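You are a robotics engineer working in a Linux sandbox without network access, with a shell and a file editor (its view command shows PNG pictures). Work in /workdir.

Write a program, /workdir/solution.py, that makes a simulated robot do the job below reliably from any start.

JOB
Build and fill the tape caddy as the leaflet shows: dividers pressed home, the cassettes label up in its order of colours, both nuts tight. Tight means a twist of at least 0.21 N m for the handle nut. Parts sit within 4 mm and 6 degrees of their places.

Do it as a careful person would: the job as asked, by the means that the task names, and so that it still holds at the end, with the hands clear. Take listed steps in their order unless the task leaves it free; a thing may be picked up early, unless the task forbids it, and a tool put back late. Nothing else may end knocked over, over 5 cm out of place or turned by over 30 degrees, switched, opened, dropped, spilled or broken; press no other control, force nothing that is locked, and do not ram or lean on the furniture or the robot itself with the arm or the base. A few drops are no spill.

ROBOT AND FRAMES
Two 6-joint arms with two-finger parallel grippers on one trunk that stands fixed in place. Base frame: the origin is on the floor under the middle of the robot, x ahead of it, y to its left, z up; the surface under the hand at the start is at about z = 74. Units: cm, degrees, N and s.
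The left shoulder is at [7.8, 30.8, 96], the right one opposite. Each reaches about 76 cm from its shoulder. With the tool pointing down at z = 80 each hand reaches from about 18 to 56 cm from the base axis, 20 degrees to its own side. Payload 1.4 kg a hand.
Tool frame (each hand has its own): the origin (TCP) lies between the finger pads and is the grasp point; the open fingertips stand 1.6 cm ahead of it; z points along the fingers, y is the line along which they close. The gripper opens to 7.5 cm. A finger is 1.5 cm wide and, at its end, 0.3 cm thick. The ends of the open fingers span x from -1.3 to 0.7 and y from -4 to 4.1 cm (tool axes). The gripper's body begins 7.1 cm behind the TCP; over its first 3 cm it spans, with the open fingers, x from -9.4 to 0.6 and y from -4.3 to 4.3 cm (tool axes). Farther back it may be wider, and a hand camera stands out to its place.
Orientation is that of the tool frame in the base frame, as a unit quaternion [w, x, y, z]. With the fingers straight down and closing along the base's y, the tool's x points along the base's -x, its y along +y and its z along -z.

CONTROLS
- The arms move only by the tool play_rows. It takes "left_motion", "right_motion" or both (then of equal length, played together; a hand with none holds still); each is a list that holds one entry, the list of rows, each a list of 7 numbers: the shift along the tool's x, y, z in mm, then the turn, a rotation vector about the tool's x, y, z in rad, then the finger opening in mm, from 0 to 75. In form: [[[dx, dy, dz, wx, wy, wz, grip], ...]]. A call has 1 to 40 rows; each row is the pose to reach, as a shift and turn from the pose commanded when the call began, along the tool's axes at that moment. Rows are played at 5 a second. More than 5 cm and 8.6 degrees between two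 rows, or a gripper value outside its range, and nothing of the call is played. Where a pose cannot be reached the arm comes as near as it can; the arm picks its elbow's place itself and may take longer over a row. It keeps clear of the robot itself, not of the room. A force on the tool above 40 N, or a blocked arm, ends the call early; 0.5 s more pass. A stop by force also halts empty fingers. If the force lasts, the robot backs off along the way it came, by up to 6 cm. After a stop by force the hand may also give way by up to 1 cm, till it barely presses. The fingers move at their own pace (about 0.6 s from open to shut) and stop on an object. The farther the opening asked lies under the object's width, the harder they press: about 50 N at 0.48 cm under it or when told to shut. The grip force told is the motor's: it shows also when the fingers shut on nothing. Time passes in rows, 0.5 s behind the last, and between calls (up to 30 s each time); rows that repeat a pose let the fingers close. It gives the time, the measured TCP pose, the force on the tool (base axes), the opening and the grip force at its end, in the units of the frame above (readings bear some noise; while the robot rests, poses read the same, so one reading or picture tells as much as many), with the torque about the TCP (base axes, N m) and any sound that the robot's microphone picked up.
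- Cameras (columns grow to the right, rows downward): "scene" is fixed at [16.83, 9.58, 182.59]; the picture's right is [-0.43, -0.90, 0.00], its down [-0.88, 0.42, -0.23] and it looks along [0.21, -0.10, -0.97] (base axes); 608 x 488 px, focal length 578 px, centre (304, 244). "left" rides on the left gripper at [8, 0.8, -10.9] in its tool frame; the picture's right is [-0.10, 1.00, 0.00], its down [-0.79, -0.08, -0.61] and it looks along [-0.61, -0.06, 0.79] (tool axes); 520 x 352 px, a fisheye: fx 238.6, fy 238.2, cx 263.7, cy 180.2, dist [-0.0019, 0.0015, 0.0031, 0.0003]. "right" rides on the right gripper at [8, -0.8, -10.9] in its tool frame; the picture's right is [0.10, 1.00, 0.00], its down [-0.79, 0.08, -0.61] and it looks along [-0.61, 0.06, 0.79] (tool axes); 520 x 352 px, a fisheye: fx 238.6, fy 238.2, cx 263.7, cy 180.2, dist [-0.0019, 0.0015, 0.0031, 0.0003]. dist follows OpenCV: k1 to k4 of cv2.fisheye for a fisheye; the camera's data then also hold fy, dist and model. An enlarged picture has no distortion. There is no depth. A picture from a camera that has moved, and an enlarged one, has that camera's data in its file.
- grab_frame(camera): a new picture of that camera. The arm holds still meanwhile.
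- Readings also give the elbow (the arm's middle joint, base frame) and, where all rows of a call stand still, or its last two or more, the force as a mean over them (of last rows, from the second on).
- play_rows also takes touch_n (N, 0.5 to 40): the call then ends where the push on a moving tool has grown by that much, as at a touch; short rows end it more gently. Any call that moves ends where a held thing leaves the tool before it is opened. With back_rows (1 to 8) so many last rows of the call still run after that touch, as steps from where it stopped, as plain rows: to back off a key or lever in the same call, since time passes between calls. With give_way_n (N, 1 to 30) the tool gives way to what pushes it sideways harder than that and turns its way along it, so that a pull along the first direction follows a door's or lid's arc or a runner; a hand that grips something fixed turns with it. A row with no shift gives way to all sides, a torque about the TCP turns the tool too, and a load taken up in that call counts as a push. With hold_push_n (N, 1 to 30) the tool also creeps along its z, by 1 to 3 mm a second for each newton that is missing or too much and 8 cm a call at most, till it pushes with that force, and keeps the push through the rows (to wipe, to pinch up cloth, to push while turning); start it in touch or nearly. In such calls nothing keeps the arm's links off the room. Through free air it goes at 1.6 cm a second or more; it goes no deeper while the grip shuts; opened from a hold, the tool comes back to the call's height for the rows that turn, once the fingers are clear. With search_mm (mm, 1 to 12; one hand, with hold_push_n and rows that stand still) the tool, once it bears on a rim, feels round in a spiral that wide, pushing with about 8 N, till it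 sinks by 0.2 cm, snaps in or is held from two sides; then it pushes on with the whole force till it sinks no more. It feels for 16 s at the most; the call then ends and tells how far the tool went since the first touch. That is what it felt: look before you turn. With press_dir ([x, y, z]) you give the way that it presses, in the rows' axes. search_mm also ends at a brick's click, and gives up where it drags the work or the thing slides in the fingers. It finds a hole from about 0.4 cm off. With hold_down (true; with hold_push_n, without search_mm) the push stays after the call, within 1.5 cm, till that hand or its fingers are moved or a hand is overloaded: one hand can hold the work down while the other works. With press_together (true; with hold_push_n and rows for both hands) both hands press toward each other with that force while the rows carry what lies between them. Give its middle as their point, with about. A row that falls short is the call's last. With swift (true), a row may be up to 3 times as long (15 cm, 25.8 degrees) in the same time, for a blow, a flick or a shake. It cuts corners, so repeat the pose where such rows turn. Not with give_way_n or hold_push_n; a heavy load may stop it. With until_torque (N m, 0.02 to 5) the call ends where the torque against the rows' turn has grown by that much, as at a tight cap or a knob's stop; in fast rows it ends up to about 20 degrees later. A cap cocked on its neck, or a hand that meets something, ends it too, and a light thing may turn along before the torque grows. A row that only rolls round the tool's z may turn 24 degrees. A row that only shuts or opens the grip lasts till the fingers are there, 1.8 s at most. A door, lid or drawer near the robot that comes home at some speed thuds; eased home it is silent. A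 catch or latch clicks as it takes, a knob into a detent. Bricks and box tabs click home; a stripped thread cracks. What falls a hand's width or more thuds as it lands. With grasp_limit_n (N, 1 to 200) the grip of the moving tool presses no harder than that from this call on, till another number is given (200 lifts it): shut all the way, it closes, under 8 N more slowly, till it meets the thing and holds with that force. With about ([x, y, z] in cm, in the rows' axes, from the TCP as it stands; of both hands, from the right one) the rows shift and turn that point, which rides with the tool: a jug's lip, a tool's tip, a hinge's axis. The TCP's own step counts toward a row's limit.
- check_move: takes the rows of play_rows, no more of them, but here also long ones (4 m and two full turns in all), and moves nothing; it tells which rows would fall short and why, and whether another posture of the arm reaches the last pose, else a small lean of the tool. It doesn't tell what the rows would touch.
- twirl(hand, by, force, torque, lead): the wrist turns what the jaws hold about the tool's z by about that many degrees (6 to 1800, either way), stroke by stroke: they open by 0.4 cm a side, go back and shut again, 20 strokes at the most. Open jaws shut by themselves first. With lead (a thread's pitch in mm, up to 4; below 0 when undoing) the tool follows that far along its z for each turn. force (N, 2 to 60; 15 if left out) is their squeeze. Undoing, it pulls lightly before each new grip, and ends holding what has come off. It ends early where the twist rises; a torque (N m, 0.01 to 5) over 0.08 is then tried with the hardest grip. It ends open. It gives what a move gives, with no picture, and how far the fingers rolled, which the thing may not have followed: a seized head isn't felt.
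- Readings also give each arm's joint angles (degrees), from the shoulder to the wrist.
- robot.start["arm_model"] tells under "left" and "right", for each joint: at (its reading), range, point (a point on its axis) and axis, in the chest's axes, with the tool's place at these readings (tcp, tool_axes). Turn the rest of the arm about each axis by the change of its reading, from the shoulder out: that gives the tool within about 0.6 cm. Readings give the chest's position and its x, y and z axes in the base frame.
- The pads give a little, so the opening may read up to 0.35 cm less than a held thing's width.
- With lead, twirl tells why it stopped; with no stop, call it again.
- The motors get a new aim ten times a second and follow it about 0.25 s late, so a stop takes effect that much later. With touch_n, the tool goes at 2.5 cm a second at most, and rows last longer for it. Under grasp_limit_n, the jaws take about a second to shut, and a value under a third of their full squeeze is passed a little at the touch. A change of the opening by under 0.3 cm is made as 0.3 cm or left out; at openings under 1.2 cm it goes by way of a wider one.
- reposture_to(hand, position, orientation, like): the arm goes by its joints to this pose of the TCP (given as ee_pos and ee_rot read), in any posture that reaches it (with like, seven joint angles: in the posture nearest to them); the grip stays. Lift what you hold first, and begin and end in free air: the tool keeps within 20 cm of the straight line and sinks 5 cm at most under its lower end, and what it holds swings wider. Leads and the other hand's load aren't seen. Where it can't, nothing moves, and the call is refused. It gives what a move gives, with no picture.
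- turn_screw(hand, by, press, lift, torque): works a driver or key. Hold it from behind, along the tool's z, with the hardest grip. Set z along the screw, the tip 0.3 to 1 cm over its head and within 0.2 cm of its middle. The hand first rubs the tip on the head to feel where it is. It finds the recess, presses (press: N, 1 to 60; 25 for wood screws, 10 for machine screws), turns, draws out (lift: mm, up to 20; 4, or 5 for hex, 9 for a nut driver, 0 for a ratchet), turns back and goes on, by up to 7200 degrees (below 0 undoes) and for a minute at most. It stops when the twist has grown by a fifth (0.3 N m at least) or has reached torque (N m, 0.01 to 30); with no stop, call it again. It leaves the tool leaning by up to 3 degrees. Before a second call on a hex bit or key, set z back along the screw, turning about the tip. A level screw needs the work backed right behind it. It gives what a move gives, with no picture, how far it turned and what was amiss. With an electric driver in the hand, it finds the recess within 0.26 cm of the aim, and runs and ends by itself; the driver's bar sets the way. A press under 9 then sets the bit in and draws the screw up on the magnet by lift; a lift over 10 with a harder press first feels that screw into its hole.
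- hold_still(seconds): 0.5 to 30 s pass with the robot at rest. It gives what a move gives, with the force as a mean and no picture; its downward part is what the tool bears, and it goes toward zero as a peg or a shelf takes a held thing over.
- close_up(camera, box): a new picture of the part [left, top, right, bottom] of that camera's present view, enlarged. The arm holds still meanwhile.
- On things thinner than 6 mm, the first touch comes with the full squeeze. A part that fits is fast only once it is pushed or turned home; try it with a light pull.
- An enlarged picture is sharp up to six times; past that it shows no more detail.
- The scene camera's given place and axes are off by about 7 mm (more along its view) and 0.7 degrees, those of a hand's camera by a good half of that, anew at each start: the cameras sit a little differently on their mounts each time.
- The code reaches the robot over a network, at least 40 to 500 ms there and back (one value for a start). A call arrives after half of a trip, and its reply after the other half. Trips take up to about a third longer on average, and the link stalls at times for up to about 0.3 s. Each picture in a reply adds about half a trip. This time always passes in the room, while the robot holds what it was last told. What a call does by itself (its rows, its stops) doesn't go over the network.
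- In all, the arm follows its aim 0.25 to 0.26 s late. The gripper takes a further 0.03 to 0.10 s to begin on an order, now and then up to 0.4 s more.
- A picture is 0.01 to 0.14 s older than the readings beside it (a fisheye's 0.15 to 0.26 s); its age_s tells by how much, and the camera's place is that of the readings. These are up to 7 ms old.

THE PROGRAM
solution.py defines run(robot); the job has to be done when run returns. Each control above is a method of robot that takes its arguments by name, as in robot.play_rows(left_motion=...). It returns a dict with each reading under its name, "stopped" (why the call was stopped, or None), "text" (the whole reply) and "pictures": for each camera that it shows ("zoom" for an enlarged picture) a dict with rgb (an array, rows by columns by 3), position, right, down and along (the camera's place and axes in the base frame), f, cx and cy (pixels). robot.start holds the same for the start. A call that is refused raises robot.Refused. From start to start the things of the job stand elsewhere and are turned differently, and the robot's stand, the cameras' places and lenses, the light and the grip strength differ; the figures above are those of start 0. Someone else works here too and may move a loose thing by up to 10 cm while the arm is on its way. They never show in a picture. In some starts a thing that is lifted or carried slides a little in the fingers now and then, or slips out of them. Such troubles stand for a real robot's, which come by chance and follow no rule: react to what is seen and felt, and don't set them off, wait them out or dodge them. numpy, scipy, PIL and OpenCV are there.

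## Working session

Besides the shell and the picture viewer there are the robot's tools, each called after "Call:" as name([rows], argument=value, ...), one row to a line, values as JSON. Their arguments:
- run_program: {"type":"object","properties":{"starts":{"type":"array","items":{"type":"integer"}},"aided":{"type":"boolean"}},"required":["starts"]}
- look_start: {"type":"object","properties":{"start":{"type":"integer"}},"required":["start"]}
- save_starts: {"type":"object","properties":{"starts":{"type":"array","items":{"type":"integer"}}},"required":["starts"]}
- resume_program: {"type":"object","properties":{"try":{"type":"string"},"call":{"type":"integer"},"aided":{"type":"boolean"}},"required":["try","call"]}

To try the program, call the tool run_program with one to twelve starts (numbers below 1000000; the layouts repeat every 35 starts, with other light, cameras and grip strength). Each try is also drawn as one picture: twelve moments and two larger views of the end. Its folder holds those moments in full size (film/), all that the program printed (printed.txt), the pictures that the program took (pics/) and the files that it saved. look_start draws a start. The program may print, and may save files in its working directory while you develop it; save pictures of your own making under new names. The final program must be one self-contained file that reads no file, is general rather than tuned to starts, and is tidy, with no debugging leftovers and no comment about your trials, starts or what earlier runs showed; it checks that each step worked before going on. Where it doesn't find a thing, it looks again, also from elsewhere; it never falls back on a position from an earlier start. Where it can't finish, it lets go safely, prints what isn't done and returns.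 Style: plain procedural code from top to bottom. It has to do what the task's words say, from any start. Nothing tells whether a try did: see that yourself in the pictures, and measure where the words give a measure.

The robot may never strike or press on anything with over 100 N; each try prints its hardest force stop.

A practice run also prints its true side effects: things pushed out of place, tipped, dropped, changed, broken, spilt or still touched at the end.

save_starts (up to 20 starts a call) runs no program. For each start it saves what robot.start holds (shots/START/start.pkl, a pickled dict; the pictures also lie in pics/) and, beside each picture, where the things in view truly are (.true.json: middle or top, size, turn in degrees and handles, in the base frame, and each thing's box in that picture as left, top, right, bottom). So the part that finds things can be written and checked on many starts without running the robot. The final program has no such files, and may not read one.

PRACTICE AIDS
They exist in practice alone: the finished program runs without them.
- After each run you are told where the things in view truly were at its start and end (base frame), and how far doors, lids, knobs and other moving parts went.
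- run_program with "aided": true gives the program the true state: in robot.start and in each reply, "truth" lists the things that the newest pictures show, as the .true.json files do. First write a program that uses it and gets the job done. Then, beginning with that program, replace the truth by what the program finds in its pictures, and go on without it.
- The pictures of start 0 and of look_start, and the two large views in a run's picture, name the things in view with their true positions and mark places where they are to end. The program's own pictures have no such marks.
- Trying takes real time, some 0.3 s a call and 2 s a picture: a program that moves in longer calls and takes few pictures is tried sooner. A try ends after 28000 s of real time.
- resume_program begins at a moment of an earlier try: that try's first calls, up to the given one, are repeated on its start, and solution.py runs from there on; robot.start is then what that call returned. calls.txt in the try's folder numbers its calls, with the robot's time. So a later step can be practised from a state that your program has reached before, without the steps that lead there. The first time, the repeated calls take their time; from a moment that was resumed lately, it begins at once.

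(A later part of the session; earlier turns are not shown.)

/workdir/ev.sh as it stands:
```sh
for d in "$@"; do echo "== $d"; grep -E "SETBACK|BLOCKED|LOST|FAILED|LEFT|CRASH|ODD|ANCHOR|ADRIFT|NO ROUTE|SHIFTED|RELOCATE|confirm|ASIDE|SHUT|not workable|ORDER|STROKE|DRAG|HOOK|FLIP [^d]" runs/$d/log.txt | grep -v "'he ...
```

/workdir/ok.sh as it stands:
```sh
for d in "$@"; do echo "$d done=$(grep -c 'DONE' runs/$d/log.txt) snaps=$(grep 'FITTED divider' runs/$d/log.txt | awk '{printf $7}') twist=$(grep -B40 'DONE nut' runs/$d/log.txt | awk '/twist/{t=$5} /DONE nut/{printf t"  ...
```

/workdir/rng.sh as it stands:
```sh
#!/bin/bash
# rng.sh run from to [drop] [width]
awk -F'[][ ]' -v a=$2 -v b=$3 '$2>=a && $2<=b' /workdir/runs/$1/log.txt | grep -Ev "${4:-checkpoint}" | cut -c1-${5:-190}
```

Call:
run_program(starts=[108,109,110,111,112,113,114,115,116,117,118,119])

```text
start 108: the program ran to its end; ended at 2347 s after 1696 calls; force stops 0; side effects: none; picture: runs/041_start108/film.png
truly, at the start (base frame, cm): caddy base middle [50.0, -1.0, 81.7], turned -90.0 degrees; caddy upright middle [40.1, -27.3, 79.2], turned 140.0 degrees; caddy upright middle [43.6, -52.3, 79.2], turned -58.0 degrees; caddy handle middle [35.1, 0.1, 74.8], turned 71.0 degrees; head cleaner bottle middle [46.2, -30.2, 77.7], turned 162.0 degrees; green cassette middle [40.5, 28.1, 78.0], turned -113.0 degrees; red cassette middle [44.4, 37.2, 78.0], turned -113.0 degrees; blue cassette middle [37.9, 22.1, 78.0], turned -113.0 degrees; yellow cassette middle [41.8, 31.2, 78.0], turned -113.0 degrees; purple cassette middle [45.7, 40.3, 78.0], turned -113.0 degrees; orange cassette middle [39.2, 25.1, 78.0], turned -113.0 degrees; black cassette middle [43.1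, 34.2, 78.0], turned -113.0 degrees; tape divider middle [35.8, -19.0, 74.7], turned 74.0 degrees; tape divider middle [56.4, -27.3, 74.7], turned -132.0 degrees; tape divider middle [44.2, -38.0, 74.7], turned -79.0 degrees; tape divider middle [65.1, -25.4, 74.7], turned -16.0 degrees
truly, at the end (base frame, cm): caddy base middle [50.0, -0.9, 81.7], turned -90.0 degrees; caddy upright middle [50.1, 13.5, 81.2], turned 90.0 degrees; caddy upright middle [49.9, -10.6, 81.2], turned -90.0 degrees; caddy handle middle [50.0, 1.4, 87.3], turned -91.0 degrees; head cleaner bottle middle [49.8, -14.5, 78.4], turned 100.0 degrees; green cassette middle [50.1, 11.5, 79.4], turned -90.0 degrees; red cassette middle [50.0, 8.1, 79.4], turned -90.0 degrees; blue cassette middle [50.1, 4.8, 79.4], turned -90.0 degrees; yellow cassette middle [50.0, 1.5, 79.4], turned -90.0 degrees; purple cassette middle [49.9, -1.8, 79.4], turned -90.0 degrees; orange cassette middle [49.9, -5.3, 79.4], turned -91.0 degrees; black cassette middle [49.9, -8.6, 79.4], turned -90.0 degrees; tape divider middle [50.0, 9.8, 77.9], turned -91.0 degrees; tape divider middle [50.0, -0.2, 77.9], turned 90.0 degrees; tape divider middle [49.9, -3.6, 77.9], turned 90.0 degrees; tape divider middle [50.0, 6.5, 77.9], turned -90.0 degrees

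start 109: the program ran to its end; ended at 3141 s after 1801 calls; force stops 0; side effects: none; picture: runs/041_start109/film.png
truly, at the start (base frame, cm): caddy base middle [54.7, -0.2, 81.7], turned -59.0 degrees; caddy upright middle [57.1, -50.0, 79.2], turned 145.0 degrees; caddy upright middle [57.0, -40.8, 79.2], turned -91.0 degrees; caddy handle middle [37.5, -1.0, 74.8], turned -90.0 degrees; head cleaner bottle middle [67.3, -29.1, 77.7], turned -156.0 degrees; green cassette middle [39.4, 28.6, 78.0], turned -85.0 degrees; red cassette middle [38.6, 38.5, 78.0], turned -85.0 degrees; blue cassette middle [40.0, 22.1, 78.0], turned -85.0 degrees; yellow cassette middle [39.2, 31.9, 78.0], turned -85.0 degrees; purple cassette middle [38.4, 41.8, 78.0], turned -85.0 degrees; orange cassette middle [39.7, 25.4, 78.0], turned -85.0 degrees; black cassette middle [38.9, 35.2, 78.0], turned -85.0 degrees; tape divider middle [36.1, -38.5, 74.7], turned 66.0 degrees; tape divider middle [32.3, -5.3, 74.7], turned -21.0 degrees; tape divider middle [40.9, -30.2, 74.7], turned 35.0 degrees; tape divider middle [48.0, -39.9, 74.7], turned -101.0 degrees
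truly, at the end (base frame, cm): caddy base middle [54.6, -0.3, 81.7], turned -60.0 degrees; caddy upright middle [59.5, -8.6, 81.2], turned -60.0 degrees; caddy upright middle [47.4, 12.2, 81.2], turned -60.0 degrees; caddy handle middle [53.5, 1.7, 87.3], turned -60.0 degrees; head cleaner bottle middle [61.6, -12.1, 78.4], turned -49.0 degrees; green cassette middle [48.4, 10.5, 79.4], turned 120.0 degrees; red cassette middle [50.0, 7.5, 79.4], turned -60.0 degrees; blue cassette middle [51.6, 4.6, 79.4], turned -60.0 degrees; yellow cassette middle [53.4, 1.6, 79.4], turned 120.0 degrees; purple cassette middle [55.1, -1.2, 79.4], turned -60.0 degrees; orange cassette middle [56.9, -4.0, 79.4], turned -60.0 degrees; black cassette middle [58.5, -6.8, 79.4], turned -60.0 degrees; tape divider middle [54.2, 0.3, 77.9], turned 121.0 degrees; tape divider middle [49.2, 9.0, 77.9], turned 120.0 degrees; tape divider middle [50.9, 6.1, 77.9], turned -60.0 degrees; tape divider middle [57.6, -5.5, 77.9], turned -60.0 degrees

start 110: the program ran to its end; ended at 3119 s after 1749 calls; force stops 0; side effects: none; picture: runs/041_start110/film.png
truly, at the start (base frame, cm): caddy base middle [54.4, -0.7, 81.7], turned -89.0 degrees; caddy upright middle [37.8, -25.8, 79.2], turned 113.0 degrees; caddy upright middle [50.3, -39.9, 79.2], turned -125.0 degrees; caddy handle middle [43.3, 0.3, 74.8], turned -88.0 degrees; head cleaner bottle middle [65.6, 5.9, 77.7], turned 110.0 degrees; green cassette middle [50.1, 26.3, 78.0], turned -91.0 degrees; red cassette middle [50.2, 36.2, 78.0], turned -91.0 degrees; blue cassette middle [50.0, 19.7, 78.0], turned -91.0 degrees; yellow cassette middle [50.1, 29.6, 78.0], turned -91.0 degrees; purple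 cassette middle [50.2, 39.5, 78.0], turned -91.0 degrees; orange cassette middle [50.0, 23.0, 78.0], turned -91.0 degrees; black cassette middle [50.1, 32.9, 78.0], turned -91.0 degrees; tape divider middle [36.8, -11.6, 74.7], turned 22.0 degrees; tape divider middle [40.5, -42.5, 74.7], turned -117.0 degrees; tape divider middle [67.3, -22.8, 74.7], turned 84.0 degrees; tape divider middle [66.4, -31.6, 74.7], turned -121.0 degrees
truly, at the end (base frame, cm): caddy base middle [54.4, -0.8, 81.7], turned -89.0 degrees; caddy upright middle [54.0, 13.7, 81.2], turned 91.0 degrees; caddy upright middle [54.6, -10.5, 81.2], turned -89.0 degrees; caddy handle middle [54.3, 1.5, 87.3], turned -88.0 degrees; head cleaner bottle middle [54.6, -14.4, 78.4], turned 4.0 degrees; green cassette middle [54.2, 11.5, 79.4], turned -89.0 degrees; red cassette middle [54.2, 8.2, 79.4], turned -89.0 degrees; blue cassette middle [54.3, 4.8, 79.4], turned -89.0 degrees; yellow cassette middle [54.5, 1.6, 79.4], turned -89.0 degrees; purple cassette middle [54.3, -1.7, 79.4], turned -89.0 degrees; orange cassette middle [54.4, -5.2, 79.4], turned -89.0 degrees; black cassette middle [54.5, -8.5, 79.4], turned -89.0 degrees; tape divider middle [54.1, 10.0, 77.9], turned -89.0 degrees; tape divider middle [54.5, -6.8, 77.9], turned -89.0 degrees; tape divider middle [54.3, 3.3, 77.9], turned -89.0 degrees; tape divider middle [54.4, -0.1, 77.9], turned 91.0 degrees

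start 111: the program ran to its end; ended at 2378 s after 1602 calls; force stops 0; side effects: none; picture: runs/041_start111/film.png
truly, at the start (base frame, cm): caddy base middle [48.4, -1.7, 81.7], turned -89.0 degrees; caddy upright middle [55.7, -25.3, 79.2], turned 61.0 degrees; caddy upright middle [63.8, -28.1, 79.2], turned -27.0 degrees; caddy handle middle [36.8, -9.1, 74.8], turned -98.0 degrees; head cleaner bottle middle [45.6, -29.4, 77.7], turned 74.0 degrees; green cassette middle [38.5, 31.7, 78.0], turned -86.0 degrees; red cassette middle [37.7, 41.5, 78.0], turned -86.0 degrees; blue cassette middle [39.0, 25.1, 78.0], turned -86.0 degrees; yellow cassette middle [38.2, 35.0, 78.0], turned -86.0 degrees; purple cassette middle [37.5, 44.8, 78.0], turned -86.0 degrees; orange cassette middle [38.7, 28.4, 78.0], turned -86.0 degrees; black cassette middle [38.0, 38.2, 78.0], turned -86.0 degrees; tape divider middle [42.6, -37.1, 74.7], turned 64.0 degrees; tape divider middle [64.2, -13.4, 74.7], turned -164.0 degrees; tape divider middle [58.7, -38.8, 74.7], turned -91.0 degrees; tape divider middle [42.2, -48.1, 74.7], turned 94.0 degrees
truly, at the end (base frame, cm): caddy base middle [48.4, -1.7, 81.7], turned -89.0 degrees; caddy upright middle [48.2, 12.6, 81.2], turned 91.0 degrees; caddy upright middle [48.6, -11.4, 81.2], turned -89.0 degrees; caddy handle middle [48.4, 0.7, 87.3], turned -89.0 degrees; head cleaner bottle middle [48.6, -15.4, 78.4], turned -113.0 degrees; green cassette middle [48.3, 10.6, 79.4], turned -89.0 degrees; red cassette middle [48.1, 7.3, 79.4], turned -89.0 degrees; blue cassette middle [48.4, 4.0, 79.4], turned -89.0 degrees; yellow cassette middle [48.3, 0.8, 79.4], turned -89.0 degrees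; purple cassette middle [48.4, -2.8, 79.4], turned -89.0 degrees; orange cassette middle [48.5, -6.0, 79.4], turned -89.0 degrees; black cassette middle [48.4, -9.5, 79.4], turned -89.0 degrees; tape divider middle [48.4, -1.0, 77.9], turned 91.0 degrees; tape divider middle [48.4, -4.4, 77.9], turned -89.0 degrees; tape divider middle [48.5, -7.7, 77.9], turned -89.0 degrees; handle nut middle [48.5, -11.4, 88.8], turned -160.0 degrees

start 112: the program ran to its end; ended at 2212 s after 1557 calls; force stops 0; side effects: none; picture: runs/041_start112/film.png
truly, at the start (base frame, cm): caddy base middle [48.7, 2.5, 81.7], turned -92.0 degrees; caddy upright middle [54.5, -20.1, 79.2], turned -11.0 degrees; caddy upright middle [61.2, -27.2, 79.2], turned 58.0 degrees; caddy handle middle [34.8, 1.6, 74.8], turned -96.0 degrees; head cleaner bottle middle [35.3, -21.4, 77.7], turned 7.0 degrees; green cassette middle [41.0, 35.3, 78.0], turned -77.0 degrees; red cassette middle [38.8, 45.0, 78.0], turned -77.0 degrees; blue cassette middle [42.6, 28.9, 78.0], turned -77.0 degrees; yellow cassette middle [40.3, 38.6, 78.0], turned -77.0 degrees; purple cassette middle [38.0, 48.2, 78.0], turned -77.0 degrees; orange cassette middle [41.8, 32.1, 78.0], turned -77.0 degrees; black cassette middle [39.5, 41.8, 78.0], turned -77.0 degrees; tape divider middle [35.6, -16.4, 74.7], turned 87.0 degrees; tape divider middle [45.3, -21.8, 74.7], turned 16.0 degrees; tape divider middle [36.1, -29.2, 74.7], turned -21.0 degrees; tape divider middle [49.8, -31.7, 74.7], turned -119.0 degrees
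truly, at the end (base frame, cm): caddy base middle [48.7, 2.5, 81.7], turned -92.0 degrees; caddy upright middle [49.3, 17.0, 81.2], turned -93.0 degrees; caddy upright middle [48.3, -7.1, 81.2], turned 88.0 degrees; caddy handle middle [48.7, 4.8, 87.3], turned -92.0 degrees; head cleaner bottle middle [48.0, -11.1, 78.4], turned -22.0 degrees; green cassette middle [49.3, 14.9, 79.4], turned -92.0 degrees; red cassette middle [49.0, 11.6, 79.4], turned -92.0 degrees; blue cassette middle [48.9, 8.2, 79.4], turned -92.0 degrees; yellow cassette middle [48.7, 4.9, 79.4], turned -92.0 degrees; purple cassette middle [48.5, 1.5, 79.4], turned -92.0 degrees; orange cassette middle [48.5, -1.8, 79.4], turned -92.0 degrees; black cassette middle [48.4, -5.2, 79.4], turned -92.0 degrees; tape divider middle [48.9, 6.6, 77.9], turned 88.0 degrees; tape divider middle [48.7, 3.2, 77.9], turned -92.0 degrees; tape divider middle [48.6, -0.1, 77.9], turned -93.0 degrees; tape divider middle [48.4, -3.5, 77.9], turned 87.0 degrees

start 113: the program ran to its end; ended at 2389 s after 1753 calls; force stops 0; side effects: none; picture: runs/041_start113/film.png
truly, at the start (base frame, cm): caddy base middle [55.6, -6.0, 81.7], turned 78.0 degrees; caddy upright middle [43.8, -30.9, 79.2], turned -173.0 degrees; caddy upright middle [62.8, -29.1, 79.2], turned -105.0 degrees; caddy handle middle [40.6, -4.4, 74.8], turned -91.0 degrees; head cleaner bottle middle [45.8, -37.5, 77.7], turned 123.0 degrees; green cassette middle [41.6, 27.2, 78.0], turned -82.0 degrees; red cassette middle [40.2, 37.0, 78.0], turned -82.0 degrees; blue cassette middle [42.6, 20.6, 78.0], turned -82.0 degrees; yellow cassette middle [41.2, 30.4, 78.0], turned -82.0 degrees; purple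 cassette middle [39.7, 40.2, 78.0], turned -82.0 degrees; orange cassette middle [42.1, 23.9, 78.0], turned -82.0 degrees; black cassette middle [40.7, 33.7, 78.0], turned -82.0 degrees; tape divider middle [34.4, -13.6, 74.7], turned -20.0 degrees; tape divider middle [35.6, -37.5, 74.7], turned -124.0 degrees; tape divider middle [53.4, -48.3, 74.7], turned -96.0 degrees; tape divider middle [56.1, -39.1, 74.7], turned 125.0 degrees
truly, at the end (base frame, cm): caddy base middle [55.6, -5.9, 81.7], turned 78.0 degrees; caddy upright middle [52.6, -20.1, 81.2], turned -102.0 degrees; caddy upright middle [57.6, 3.5, 81.2], turned -102.0 degrees; caddy handle middle [55.1, -8.2, 87.3], turned -102.0 degrees; head cleaner bottle middle [58.5, 7.4, 78.4], turned 46.0 degrees; green cassette middle [53.0, -18.2, 79.4], turned -102.0 degrees; red cassette middle [53.8, -14.7, 79.4], turned -102.0 degrees; blue cassette middle [54.4, -11.6, 79.4], turned -102.0 degrees; yellow cassette middle [55.1, -8.2, 79.4], turned -102.0 degrees; purple cassette middle [55.7, -5.0, 79.4], turned -102.0 degrees; orange cassette middle [56.4, -1.7, 79.4], turned -102.0 degrees; black cassette middle [57.3, 1.6, 79.4], turned -102.0 degrees; tape divider middle [56.1, -3.3, 77.9], turned -102.0 degrees; tape divider middle [54.0, -13.2, 77.9], turned -102.0 degrees; tape divider middle [53.3, -16.4, 77.9], turned 79.0 degrees; tape divider middle [54.7, -9.9, 77.9], turned -102.0 degrees

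start 114: the program ran to its end; ended at 1429 s after 839 calls; force stops 0; side effects: none; picture: runs/041_start114/film.png
truly, at the start (base frame, cm): caddy base middle [46.5, -0.1, 81.7], turned -91.0 degrees; caddy upright middle [30.5, -48.9, 79.2], turned -82.0 degrees; caddy upright middle [49.2, -22.8, 79.2], turned -122.0 degrees; caddy handle middle [30.7, -0.1, 74.8], turned -103.0 degrees; head cleaner bottle middle [26.7, -20.4, 77.7], turned -81.0 degrees; green cassette middle [41.0, 28.5, 78.0], turned -105.0 degrees; red cassette middle [43.6, 38.0, 78.0], turned -105.0 degrees; blue cassette middle [39.3, 22.1, 78.0], turned -105.0 degrees; yellow cassette middle [41.9, 31.6, 78.0], turned -105.0 degrees; purple cassette middle [44.5, 41.2, 78.0], turned -105.0 degrees; orange cassette middle [40.1, 25.3, 78.0], turned -105.0 degrees; black cassette middle [42.7, 34.8, 78.0], turned -105.0 degrees; tape divider middle [34.4, -24.3, 74.7], turned -97.0 degrees; tape divider middle [31.6, -32.1, 74.7], turned -67.0 degrees; tape divider middle [41.5, -28.1, 74.7], turned 7.0 degrees; tape divider middle [61.3, -20.2, 74.7], turned 112.0 degrees
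truly, at the end (base frame, cm): caddy base middle [46.5, -0.1, 81.7], turned -91.0 degrees; caddy upright middle [30.5, -48.9, 79.2], turned -82.0 degrees; caddy upright middle [37.2, -27.8, 75.0], turned -100.0 degrees; caddy handle middle [30.7, -0.1, 74.8], turned -103.0 degrees; head cleaner bottle middle [26.7, -20.4, 77.7], turned -81.0 degrees; green cassette middle [41.0, 28.5, 78.0], turned -105.0 degrees; red cassette middle [43.6, 38.0, 78.0], turned -105.0 degrees; blue cassette middle [39.3, 22.1, 78.0], turned -105.0 degrees; yellow cassette middle [41.9, 31.6, 78.0], turned -105.0 degrees; purple cassette middle [44.5, 41.2, 78.0], turned -105.0 degrees; orange cassette middle [40.1, 25.3, 78.0], turned -105.0 degrees; black cassette middle [42.7, 34.8, 78.0], turned -105.0 degrees; tape divider middle [46.5, 3.3, 77.9], turned -111.0 degrees; tape divider middle [46.6, 7.3, 77.9], turned 89.0 degrees; tape divider middle [46.5, 0.6, 77.9], turned 88.0 degrees; tape divider middle [46.4, -2.8, 77.9], turned 89.0 degrees
LEFT ['divider 1']

start 115: the program ran to its end; ended at 1380 s after 908 calls; force stops 0; side effects: tc upright1 is still touched; picture: runs/041_start115/film.png
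truly, at the start (base frame, cm): caddy base middle [54.7, 4.9, 81.7], turned -75.0 degrees; caddy upright middle [45.2, -38.8, 79.2], turned 152.0 degrees; caddy upright middle [29.5, -46.9, 79.2], turned 18.0 degrees; caddy handle middle [32.5, 5.1, 74.8], turned 116.0 degrees; head cleaner bottle middle [48.0, -28.0, 77.7], turned 167.0 degrees; green cassette middle [34.6, 28.3, 78.0], turned -93.0 degrees; red cassette middle [35.2, 38.2, 78.0], turned -93.0 degrees; blue cassette middle [34.2, 21.7, 78.0], turned -93.0 degrees; yellow cassette middle [34.8, 31.6, 78.0], turned -93.0 degrees; purple cassette middle [35.4, 41.4, 78.0], turned -93.0 degrees; orange cassette middle [34.4, 25.0, 78.0], turned -93.0 degrees; black cassette middle [35.0, 34.9, 78.0], turned -93.0 degrees; tape divider middle [45.8, -48.5, 74.7], turned 54.0 degrees; tape divider middle [50.2, -21.0, 74.7], turned 120.0 degrees; tape divider middle [26.4, -18.3, 74.7], turned -9.0 degrees; tape divider middle [40.8, -19.9, 74.7], turned -147.0 degrees
truly, at the end (base frame, cm): caddy base middle [52.2, -30.7, 81.7], turned -36.0 degrees; caddy upright middle [21.8, -41.1, 96.5], turned 51.0 degrees; caddy upright middle [60.0, -36.3, 81.2], turned 145.0 degrees; caddy handle middle [32.5, 5.1, 74.8], turned 116.0 degrees; head cleaner bottle middle [38.8, -47.7, 75.5], turned -48.0 degrees; green cassette middle [34.6, 28.3, 78.0], turned -93.0 degrees; red cassette middle [35.2, 38.2, 78.0], turned -93.0 degrees; blue cassette middle [34.2, 21.7, 78.0], turned -93.0 degrees; yellow cassette middle [34.8, 31.6, 78.0], turned -93.0 degrees; purple cassette middle [35.4, 41.4, 78.0], turned -93.0 degrees; orange cassette middle [34.4, 25.0, 78.0], turned -93.0 degrees; black cassette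 middle [35.0, 34.9, 78.0], turned -93.0 degrees; tape divider middle [57.0, -34.2, 77.9], turned 144.0 degrees; tape divider middle [48.9, -28.3, 77.9], turned -36.0 degrees; tape divider middle [43.4, -24.4, 77.9], turned 144.0 degrees; tape divider middle [46.1, -26.3, 77.9], turned 144.0 degrees
CRASH

start 116: the program ran to its end; ended at 2656 s after 1870 calls; force stops 0; side effects: none; picture: runs/041_start116/film.png
truly, at the start (base frame, cm): caddy base middle [50.8, 11.8, 81.7], turned -89.0 degrees; caddy upright middle [61.5, -21.3, 79.2], turned 107.0 degrees; caddy upright middle [56.4, -34.6, 79.2], turned -85.0 degrees; caddy handle middle [66.0, 13.6, 74.8], turned 89.0 degrees; head cleaner bottle middle [50.7, -15.0, 77.7], turned 47.0 degrees; green cassette middle [45.1, 42.0, 78.0], turned -85.0 degrees; red cassette middle [44.3, 51.9, 78.0], turned -85.0 degrees; blue cassette middle [45.6, 35.4, 78.0], turned -85.0 degrees; yellow cassette middle [44.8, 45.3, 78.0], turned -85.0 degrees; purple cassette middle [44.0, 55.2, 78.0], turned -85.0 degrees; orange cassette middle [45.4, 38.7, 78.0], turned -85.0 degrees; black cassette middle [44.6, 48.6, 78.0], turned -85.0 degrees; tape divider middle [40.1, -9.8, 74.7], turned 111.0 degrees; tape divider middle [60.7, -12.4, 74.7], turned 147.0 degrees; tape divider middle [46.5, -34.2, 74.7], turned -7.0 degrees; tape divider middle [36.8, 17.3, 74.7], turned -174.0 degrees
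truly, at the end (base frame, cm): caddy base middle [50.8, 11.8, 81.7], turned -89.0 degrees; caddy upright middle [50.5, 26.3, 81.2], turned 91.0 degrees; caddy upright middle [51.0, 2.2, 81.2], turned -89.0 degrees; caddy handle middle [50.8, 14.1, 87.3], turned 91.0 degrees; head cleaner bottle middle [51.0, -1.7, 78.4], turned 46.0 degrees; green cassette middle [50.7, 24.3, 79.4], turned -89.0 degrees; red cassette middle [50.7, 20.9, 79.4], turned -89.0 degrees; blue cassette middle [50.6, 17.5, 79.4], turned -89.0 degrees; yellow cassette middle [50.8, 14.3, 79.4], turned -89.0 degrees; purple cassette middle [50.8, 10.9, 79.4], turned -89.0 degrees; orange cassette middle [51.0, 7.5, 79.4], turned -89.0 degrees; black cassette middle [50.9, 4.2, 79.4], turned -89.0 degrees; tape divider middle [50.9, 5.9, 77.9], turned 91.0 degrees; handle nut middle [50.5, 26.3, 88.8], turned -58.0 degrees; handle nut middle [51.0, 2.2, 88.8], turned 9.0 degrees; tape holder middle [44.8, 45.3, 75.2], turned -85.0 degrees

start 117: the program ran to its end; ended at 2942 s after 1757 calls; force stops 0; side effects: none; picture: runs/041_start117/film.png
truly, at the start (base frame, cm): caddy base middle [52.2, 7.9, 81.7], turned -88.0 degrees; caddy upright middle [56.0, -13.9, 79.2], turned 19.0 degrees; caddy upright middle [60.6, -40.6, 79.2], turned 163.0 degrees; caddy handle middle [37.5, 10.4, 74.8], turned 101.0 degrees; head cleaner bottle middle [48.5, -21.6, 77.7], turned 38.0 degrees; green cassette middle [40.5, 36.5, 78.0], turned -87.0 degrees; red cassette middle [40.0, 46.4, 78.0], turned -87.0 degrees; blue cassette middle [40.9, 29.9, 78.0], turned -87.0 degrees; yellow cassette middle [40.3, 39.8, 78.0], turned -87.0 degrees; purple cassette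 middle [39.8, 49.7, 78.0], turned -87.0 degrees; orange cassette middle [40.7, 33.2, 78.0], turned -87.0 degrees; black cassette middle [40.1, 43.1, 78.0], turned -87.0 degrees; tape divider middle [45.4, -28.1, 74.7], turned 81.0 degrees; tape divider middle [38.9, -36.3, 74.7], turned 57.0 degrees; tape divider middle [38.6, -19.0, 74.7], turned 91.0 degrees; tape divider middle [64.8, -11.0, 74.7], turned -36.0 degrees
truly, at the end (base frame, cm): caddy base middle [52.1, 7.9, 81.7], turned -89.0 degrees; caddy upright middle [51.8, 22.3, 81.2], turned 91.0 degrees; caddy upright middle [52.2, -1.8, 81.2], turned -89.0 degrees; caddy handle middle [52.1, 10.3, 87.3], turned -89.0 degrees; head cleaner bottle middle [52.3, -5.8, 78.4], turned -171.0 degrees; green cassette middle [52.0, 20.3, 79.4], turned -89.0 degrees; red cassette middle [52.0, 16.9, 79.4], turned -89.0 degrees; blue cassette middle [52.1, 13.5, 79.4], turned -89.0 degrees; yellow cassette middle [52.1, 10.3, 79.4], turned -89.0 degrees; purple cassette middle [52.1, 6.8, 79.4], turned -89.0 degrees; orange cassette middle [52.1, 3.6, 79.4], turned -89.0 degrees; black cassette middle [52.2, 0.1, 79.4], turned -89.0 degrees; tape divider middle [52.1, 8.6, 77.9], turned -90.0 degrees; tape divider middle [52.2, 1.9, 77.9], turned -89.0 degrees; tape divider middle [52.1, 5.3, 77.9], turned 91.0 degrees; handle nut middle [52.2, -1.7, 88.8], turned 61.0 degrees

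start 118: the program ran to its end; ended at 2787 s after 1845 calls; force stops 0; side effects: none; picture: runs/041_start118/film.png
truly, at the start (base frame, cm): caddy base middle [50.0, -1.0, 81.7], turned -90.0 degrees; caddy upright middle [50.3, -33.8, 79.2], turned 34.0 degrees; caddy upright middle [62.0, -17.4, 79.2], turned -53.0 degrees; caddy handle middle [34.3, 1.5, 74.8], turned -91.0 degrees; head cleaner bottle middle [37.5, -33.0, 77.7], turned 92.0 degrees; green cassette middle [38.4, 30.8, 78.0], turned -97.0 degrees; red cassette middle [39.6, 40.6, 78.0], turned -97.0 degrees; blue cassette middle [37.5, 24.2, 78.0], turned -97.0 degrees; yellow cassette middle [38.8, 34.0, 78.0], turned -97.0 degrees; purple cassette middle [40.0, 43.8, 78.0], turned -97.0 degrees; orange cassette middle [38.0, 27.5, 78.0], turned -97.0 degrees; black cassette middle [39.2, 37.3, 78.0], turned -97.0 degrees; tape divider middle [47.9, -25.6, 74.7], turned 15.0 degrees; tape divider middle [45.9, -46.6, 74.7], turned 49.0 degrees; tape divider middle [37.7, -17.3, 74.7], turned -96.0 degrees; tape divider middle [40.1, -26.3, 74.7], turned 56.0 degrees
truly, at the end (base frame, cm): caddy base middle [49.9, -1.0, 81.7], turned -90.0 degrees; caddy upright middle [49.9, -10.6, 81.2], turned 90.0 degrees; caddy upright middle [49.9, 13.5, 81.2], turned -90.0 degrees; caddy handle middle [49.9, 1.5, 87.3], turned -90.0 degrees; head cleaner bottle middle [49.8, -14.7, 78.4], turned 128.0 degrees; green cassette middle [49.9, 11.4, 79.4], turned -90.0 degrees; red cassette middle [49.8, 8.0, 79.4], turned -90.0 degrees; blue cassette middle [49.7, 4.7, 79.4], turned -90.0 degrees; yellow cassette middle [49.9, 1.4, 79.4], turned -90.0 degrees; purple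 cassette middle [49.9, -2.0, 79.4], turned -90.0 degrees; orange cassette middle [50.0, -5.4, 79.4], turned -90.0 degrees; black cassette middle [50.0, -8.7, 79.4], turned -90.0 degrees; tape divider middle [49.9, -7.0, 77.9], turned -89.0 degrees; tape divider middle [49.9, -3.6, 77.9], turned -90.0 degrees; handle nut middle [49.9, -10.6, 88.8], turned -169.0 degrees; handle nut middle [49.9, 13.4, 88.8], turned 41.0 degrees

start 119: the program ran to its end; ended at 3179 s after 2038 calls; force stops 0; side effects: none; picture: runs/041_start119/film.png
truly, at the start (base frame, cm): caddy base middle [46.9, -1.3, 81.7], turned 94.0 degrees; caddy upright middle [41.3, -22.5, 79.2], turned 125.0 degrees; caddy upright middle [34.3, -31.7, 79.2], turned 124.0 degrees; caddy handle middle [31.0, -5.2, 74.8], turned -88.0 degrees; head cleaner bottle middle [57.4, -41.8, 77.7], turned -111.0 degrees; green cassette middle [28.8, 24.0, 78.0], turned -84.0 degrees; red cassette middle [27.8, 33.8, 78.0], turned -84.0 degrees; blue cassette middle [29.5, 17.4, 78.0], turned -84.0 degrees; yellow cassette middle [28.5, 27.3, 78.0], turned -84.0 degrees; purple cassette middle [27.4, 37.1, 78.0], turned -84.0 degrees; orange cassette middle [29.2, 20.7, 78.0], turned -84.0 degrees; black cassette middle [28.1, 30.5, 78.0], turned -84.0 degrees; tape divider middle [63.4, -24.5, 74.7], turned 179.0 degrees; tape divider middle [39.6, -49.4, 74.7], turned -51.0 degrees; tape divider middle [55.9, -34.4, 74.7], turned 78.0 degrees; tape divider middle [46.6, -40.5, 74.7], turned 37.0 degrees
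truly, at the end (base frame, cm): caddy base middle [46.8, -1.3, 81.7], turned 94.0 degrees; caddy upright middle [46.1, 8.3, 81.2], turned 94.0 degrees; caddy upright middle [47.8, -15.7, 81.2], turned 94.0 degrees; caddy handle middle [46.9, -3.6, 87.3], turned 94.0 degrees; head cleaner bottle middle [45.8, 12.3, 78.4], turned -18.0 degrees; green cassette middle [47.6, -13.8, 79.4], turned -86.0 degrees; red cassette middle [47.4, -10.4, 79.4], turned 94.0 degrees; blue cassette middle [47.1, -7.0, 79.4], turned -86.0 degrees; yellow cassette middle [47.0, -3.7, 79.4], turned 94.0 degrees; purple cassette middle [46.8, -0.4, 79.4], turned 94.0 degrees; orange cassette middle [46.4, 3.0, 79.4], turned -86.0 degrees; black cassette middle [46.3, 6.3, 79.4], turned 94.0 degrees; tape divider middle [46.3, 4.7, 77.9], turned -87.0 degrees; tape divider middle [47.5, -12.0, 77.9], turned 94.0 degrees; tape divider middle [46.8, -2.0, 77.9], turned -87.0 degrees; tape divider middle [47.3, -8.7, 77.9], turned 94.0 degrees
```

```bash
cd /workdir && ./ok.sh $(ls runs | grep ^041); tail -30 runs/041_start115/log.txt | cut -c1-220; cat runs/041_start115/printed.txt | tail -30
```

```text
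041_start108 done=19 snaps=111111 twist=0.362 0.418  
041_start109 done=19 snaps=111111 twist=0.409 0.389  
041_start110 done=19 snaps=111111 twist=0.42 0.659  
041_start111 done=19 snaps=111111 twist=0.37 0.366  
041_start112 done=19 snaps=111111 twist=0.381 0.368  
041_start113 done=19 snaps=111111 twist=0.365 0.381  
041_start114 done=5 snaps=11111 twist= LEFT ['divider 1']
041_start115 done=7 snaps=111111 twist= CRASH
041_start116 done=19 snaps=111111 twist=0.371 0.456  
041_start117 done=19 snaps=111111 twist=0.362 0.363  
041_start118 done=19 snaps=111111 twist=0.407 0.386  
041_start119 done=19 snaps=111111 twist=0.419 0.376  
[894 1295s 121] track right upright 2 share 1 38 surprise 1.38 [ 0.   -0.02  0.04 -0.17 -0.09 -0.06] 
[895 1295s 121] track right base share 0.474 38 surprise 1.35 [-0.01  0.03 -0.06 -0.04  0.09 -0.02] 
[896 1295s 122] track scene base share 0.302 199 surprise 1.64 [ 0.04  0.01  0.    0.02 -0.03  0.15] 
[896 1295s 122] SHIFTED base
[898 1298s 122] track right upright 2 share 0.974 38 surprise 1.6 [ 0.01 -0.   -0.    0.12 -0.14 -0.07] 
[898 1298s 122] SETBACK fit
[899 1298s 134] RELOCATE base scene [0.46 0.46 0.46 0.46 0.45 0.45 0.45 0.45 0.45 0.45 0.45 0.45]
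[901 1316s 147] RELOCATE base scene [0.45 0.44 0.44 0.43 0.43 0.43 0.43 0.43 0.42 0.42 0.42 0.42]
[904 1341s 158] RELOCATE base left [0.18 0.15 0.15 0.15 0.15 0.15 0.14 0.14 0.14 0.14 0.14 0.13]
[907 1362s 170] RELOCATE base left [0.23 0.19 0.18 0.14 0.14 0.14 0.13 0.13 0.13 0.13 0.13 0.13]
[908 1380s 170] CRASH Traceback (most recent call last):
  File "solution.py", line 3078, in run
    if ROOM['order']: rest_of_job()
                      ~~~~~~~~~~~^^
  File "solution.py", line 3066, in rest_of_job
    left=do_step(todo,seats)
  File "solution.py", line 2959, in do_step
    if install(name, x, failures > 0):
       ~~~~~~~^^^^^^^^^^^^^^^^^^^^^^^
  File "solution.py", line 2909, in install
    refresh()
    ~~~~~~~^^
  File "solution.py", line 2808, in refresh
    relocate(name)
    ~~~~~~~~^^^^^^
  File "solution.py", line 2038, in relocate
    raise LookupError("the %s is nowhere to be seen" % name)
LookupError: the base is nowhere to be seen

[908 1380s 170] checkpoint crash
CRASH
```

```bash
cd /workdir && ./ev.sh 041_start114 | grep -Ev "HOOK|SHUT|STROKE|ORDER ok|DRAG|confirm|ASIDE PLAN|RELOCATE" | cut -c1-220 | head -80
```

```text
== 041_start114
[188 332s 33] BLOCKED divider 6 1.21
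[256 445s 40] play_rows ODD {'stopped': 'stopped in row 7 (right hand): the held thing left the tool'}
[258 447s 40] NO ROUTE right
[258 447s 40] LOST divider 1
[258 447s 40] SETBACK fit
[278 504s 47] FAILED divider 1
[281 510s 48] FAILED divider 3
[432 757s 66] SETBACK fit
[440 766s 67] SETBACK fit
[481 841s 73] SETBACK fit
[489 850s 75] SETBACK fit
[533 925s 80] SETBACK fit
[541 934s 81] SETBACK fit
[584 1011s 86] SETBACK fit
[593 1021s 87] SETBACK fit
[640 1088s 93] SETBACK fit
[648 1096s 94] SETBACK fit
[660 1116s 95] FAILED divider 2
[661 1116s 108] FAILED divider 1
[837 1406s 139] FAILED divider 1
[837 1406s 139] LEFT ['divider 1']
```

```bash
cd /workdir && ./ev.sh 041_start115 | grep -Ev "HOOK|SHUT|STROKE|ORDER ok|confirm|ASIDE PLAN" | cut -c1-220 | head -60; ./rng.sh 041_start115 860 899 | cut -c1-200
```

```text
== 041_start115
[120 193s 32] SHIFTED base
[122 196s 32] SETBACK fit
[123 196s 42] RELOCATE base scene [0.89 0.89 0.89 0.89 0.89 0.89 0.89 0.89 0.89 0.89 0.89 0.89]
[135 215s 43] SHIFTED base
[137 218s 43] SETBACK fit
[138 218s 53] RELOCATE base scene [0.88 0.88 0.88 0.88 0.87 0.87 0.87 0.87 0.87 0.87 0.87 0.87]
[150 238s 55] SHIFTED base
[152 241s 55] SETBACK fit
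[153 241s 64] RELOCATE base scene [0.9  0.9  0.9  0.9  0.9  0.9  0.9  0.89 0.89 0.89 0.89 0.89]
[177 277s 66] BLOCKED divider 4 1.24
[195 294s 67] BLOCKED divider 4 1.29
[207 308s 68] BLOCKED divider 4 1.02
[216 318s 68] BLOCKED divider 4 1.07
[234 336s 69] BLOCKED divider 4 1.2
[248 352s 69] BLOCKED divider 4 1.09
[259 364s 69] BLOCKED divider 4 1.01
[263 367s 69] SETBACK fit
[268 370s 70] not workable
[268 370s 70] SETBACK fit
[482 681s 89] BLOCKED divider 3 1.14
[892 1292s 121] ASIDE [-0.    0.72]
[892 1292s 121] BLOCKED upright 2 9.99
[896 1295s 122] SHIFTED base
[898 1298s 122] SETBACK fit
[899 1298s 134] RELOCATE base scene [0.46 0.46 0.46 0.46 0.45 0.45 0.45 0.45 0.45 0.45 0.45 0.45]
[901 1316s 147] RELOCATE base scene [0.45 0.44 0.44 0.43 0.43 0.43 0.43 0.43 0.42 0.42 0.42 0.42]
[904 1341s 158] RELOCATE base left [0.18 0.15 0.15 0.15 0.15 0.15 0.14 0.14 0.14 0.14 0.14 0.13]
[907 1362s 170] RELOCATE base left [0.23 0.19 0.18 0.14 0.14 0.14 0.13 0.13 0.13 0.13 0.13 0.13]
[908 1380s 170] CRASH Traceback (most recent call last):
[861 1246s 120] track right upright 2 share 1 70 surprise 1.45 [ 0.01  0.04 -0.06  0.03 -0.08 -0.02] 
[861 1246s 120] settled 0 0.0611 [-0.2  0.1  0.9]
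[862 1248s 120] gripped upright 2 1.94 2
[864 1250s 120] track right upright 2 share 1 38 surprise 2.29 [-0.    0.06  0.07 -0.44  0.06 -0.01] 
[867 1262s 120] track scene base share 0.898 215 surprise 0.283 [ 0.   -0.01  0.02 -0.02 -0.02 -0.01] 
[867 1262s 120] track scene rack share 0.933 15 surprise 0.248 [-0.01  0.01 -0.   -0.01  0.03  0.05] 
[867 1262s 120] track scene handle share 0.959 49 surprise 0.0811 [-0.01  0.   -0.   -0.01 -0.02 -0.01] 
[867 1262s 120] track scene bottle share 1 20 surprise 0.205 [-0.01 -0.01 -0.04 -0.02 -0.07  0.  ] 
[867 1262s 120] track scene nut 1 share 0.955 22 surprise 0.427 [ 0.24  0.04 -0.3  -0.01 -0.01  0.01] 
[867 1262s 120] track scene nut 2 share 1 20 surprise 0.222 [ 0.23  0.   -0.26 -0.04  0.02  0.01] 
[869 1265s 120] track right upright 2 share 1 38 surprise 0.0866 [ 0.    0.01  0.   -0.03  0.02  0.01] 
[870 1265s 120] track right base share 1 15 surprise 1.93 [ 0.2  -0.    0.03 -0.04 -0.17 -0.09] 
[871 1265s 120] track right base share 1 20 surprise 2.75 [-0.03  0.02  0.03  0.02  0.03 -0.01] 
[871 1265s 120] track right upright 2 share 1 30 surprise 0.0561 [ 0.    0.    0.   -0.07  0.02 -0.01] 
[871 1265s 120] sighted right doubt 0.085 [ 0.04 -0.01 15.07 -0.08  0.13  0.19]
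[871 1265s 120] settled 0 0.0365 [-0.48 -1.01 -0.72]
[874 1267s 120] track right base share 1 16 surprise 0.848 [ 0.06 -0.03 -0.03 -0.06 -0.04 -0.03] 
[874 1267s 120] track right upright 2 share 1 30 surprise 0.112 [ 0.   -0.   -0.   -0.05  0.   -0.03] 
[874 1267s 120] sighted right doubt 0.084 [-0.21  0.11 13.7   0.38  0.6   0.08]
[875 1267s 121] track scene base share 0.91 167 surprise 0.0501 [ 0.   -0.    0.01 -0.01  0.01  0.01] 
[876 1267s 121] track scene base share 0.959 147 surprise 1.86 [ 0.01 -0.    0.01 -0.05  0.03  0.08] 
[876 1267s 121] track scene divider 6 share 0.941 34 surprise 0.831 [-0.08  0.09 -0.13  0.12  0.    0.15] 
[876 1267s 121] track scene upright 2 share 1 23 surprise 7.2 [ 0.11  0.06 -0.03  0.21  0.2   0.55] 
[876 1267s 121] sighted scene doubt 0.053 [-0.15  0.21 13.73  0.56  0.81  0.58]
[878 1274s 121] track left base share 0.902 41 surprise 6.34 [ 0.02 -0.41 -0.17 -0.61 -0.02 -0.08] 
[879 1274s 121] track left base share 0.864 88 surprise 6.8 [ 0.01 -0.07  0.04  0.01 -0.08 -0.23] 
[879 1274s 121] track left divider 6 share 0.886 35 surprise 6.11 [-0.07 -0.03  0.01 -0.08 -0.22  0.12] 
[879 1274s 121] track left upright 2 share 0.942 86 surprise 1.7 [ 0.03 -0.01  0.04  0.19 -0.08 -0.01] 
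[879 1274s 121] sighted left doubt 0.026 [-0.17  0.24 13.76  0.68  0.73  0.56]
[883 1279s 121] settled 4 0.0471 [ 0.8  0.6 -0.8]
[884 1280s 121] sink -0.29 [0.2 2.9 1.1] [  0.5   -0.14 135.01  -0.05  -0.23  -0.27]
[885 1281s 121] sink -0.0803 [-0.3  1.7  2.5] [ -1.19  -0.92 134.44  -0.39  -0.02  -0.65]
[886 1282s 121] sink 0.12 [-2.7  0.   4.2] [ -1.08  -0.78 133.73  -0.67   0.2   -0.35]
[887 1284s 121] push 5 0.189 [-4.3 -3.   6.4] None
[888 1287s 121] push 10 3.63 [ 0.8  0.8 -0.2] None
[892 1292s 121] ASIDE [-0.    0.72]
[892 1292s 121] BLOCKED upright 2 9.99
[894 1295s 121] track right upright 2 share 1 38 surprise 1.38 [ 0.   -0.02  0.04 -0.17 -0.09 -0.06] 
[895 1295s 121] track right base share 0.474 38 surprise 1.35 [-0.01  0.03 -0.06 -0.04  0.09 -0.02] 
[896 1295s 122] track scene base share 0.302 199 surprise 1.64 [ 0.04  0.01  0.    0.02 -0.03  0.15] 
[896 1295s 122] SHIFTED base
[898 1298s 122] track right upright 2 share 0.974 38 surprise 1.6 [ 0.01 -0.   -0.    0.12 -0.14 -0.07] 
[898 1298s 122] SETBACK fit
[899 1298s 134] RELOCATE base scene [0.46 0.46 0.46 0.46 0.45 0.45 0.45 0.45 0.45 0.45 0.45 0.45]
```

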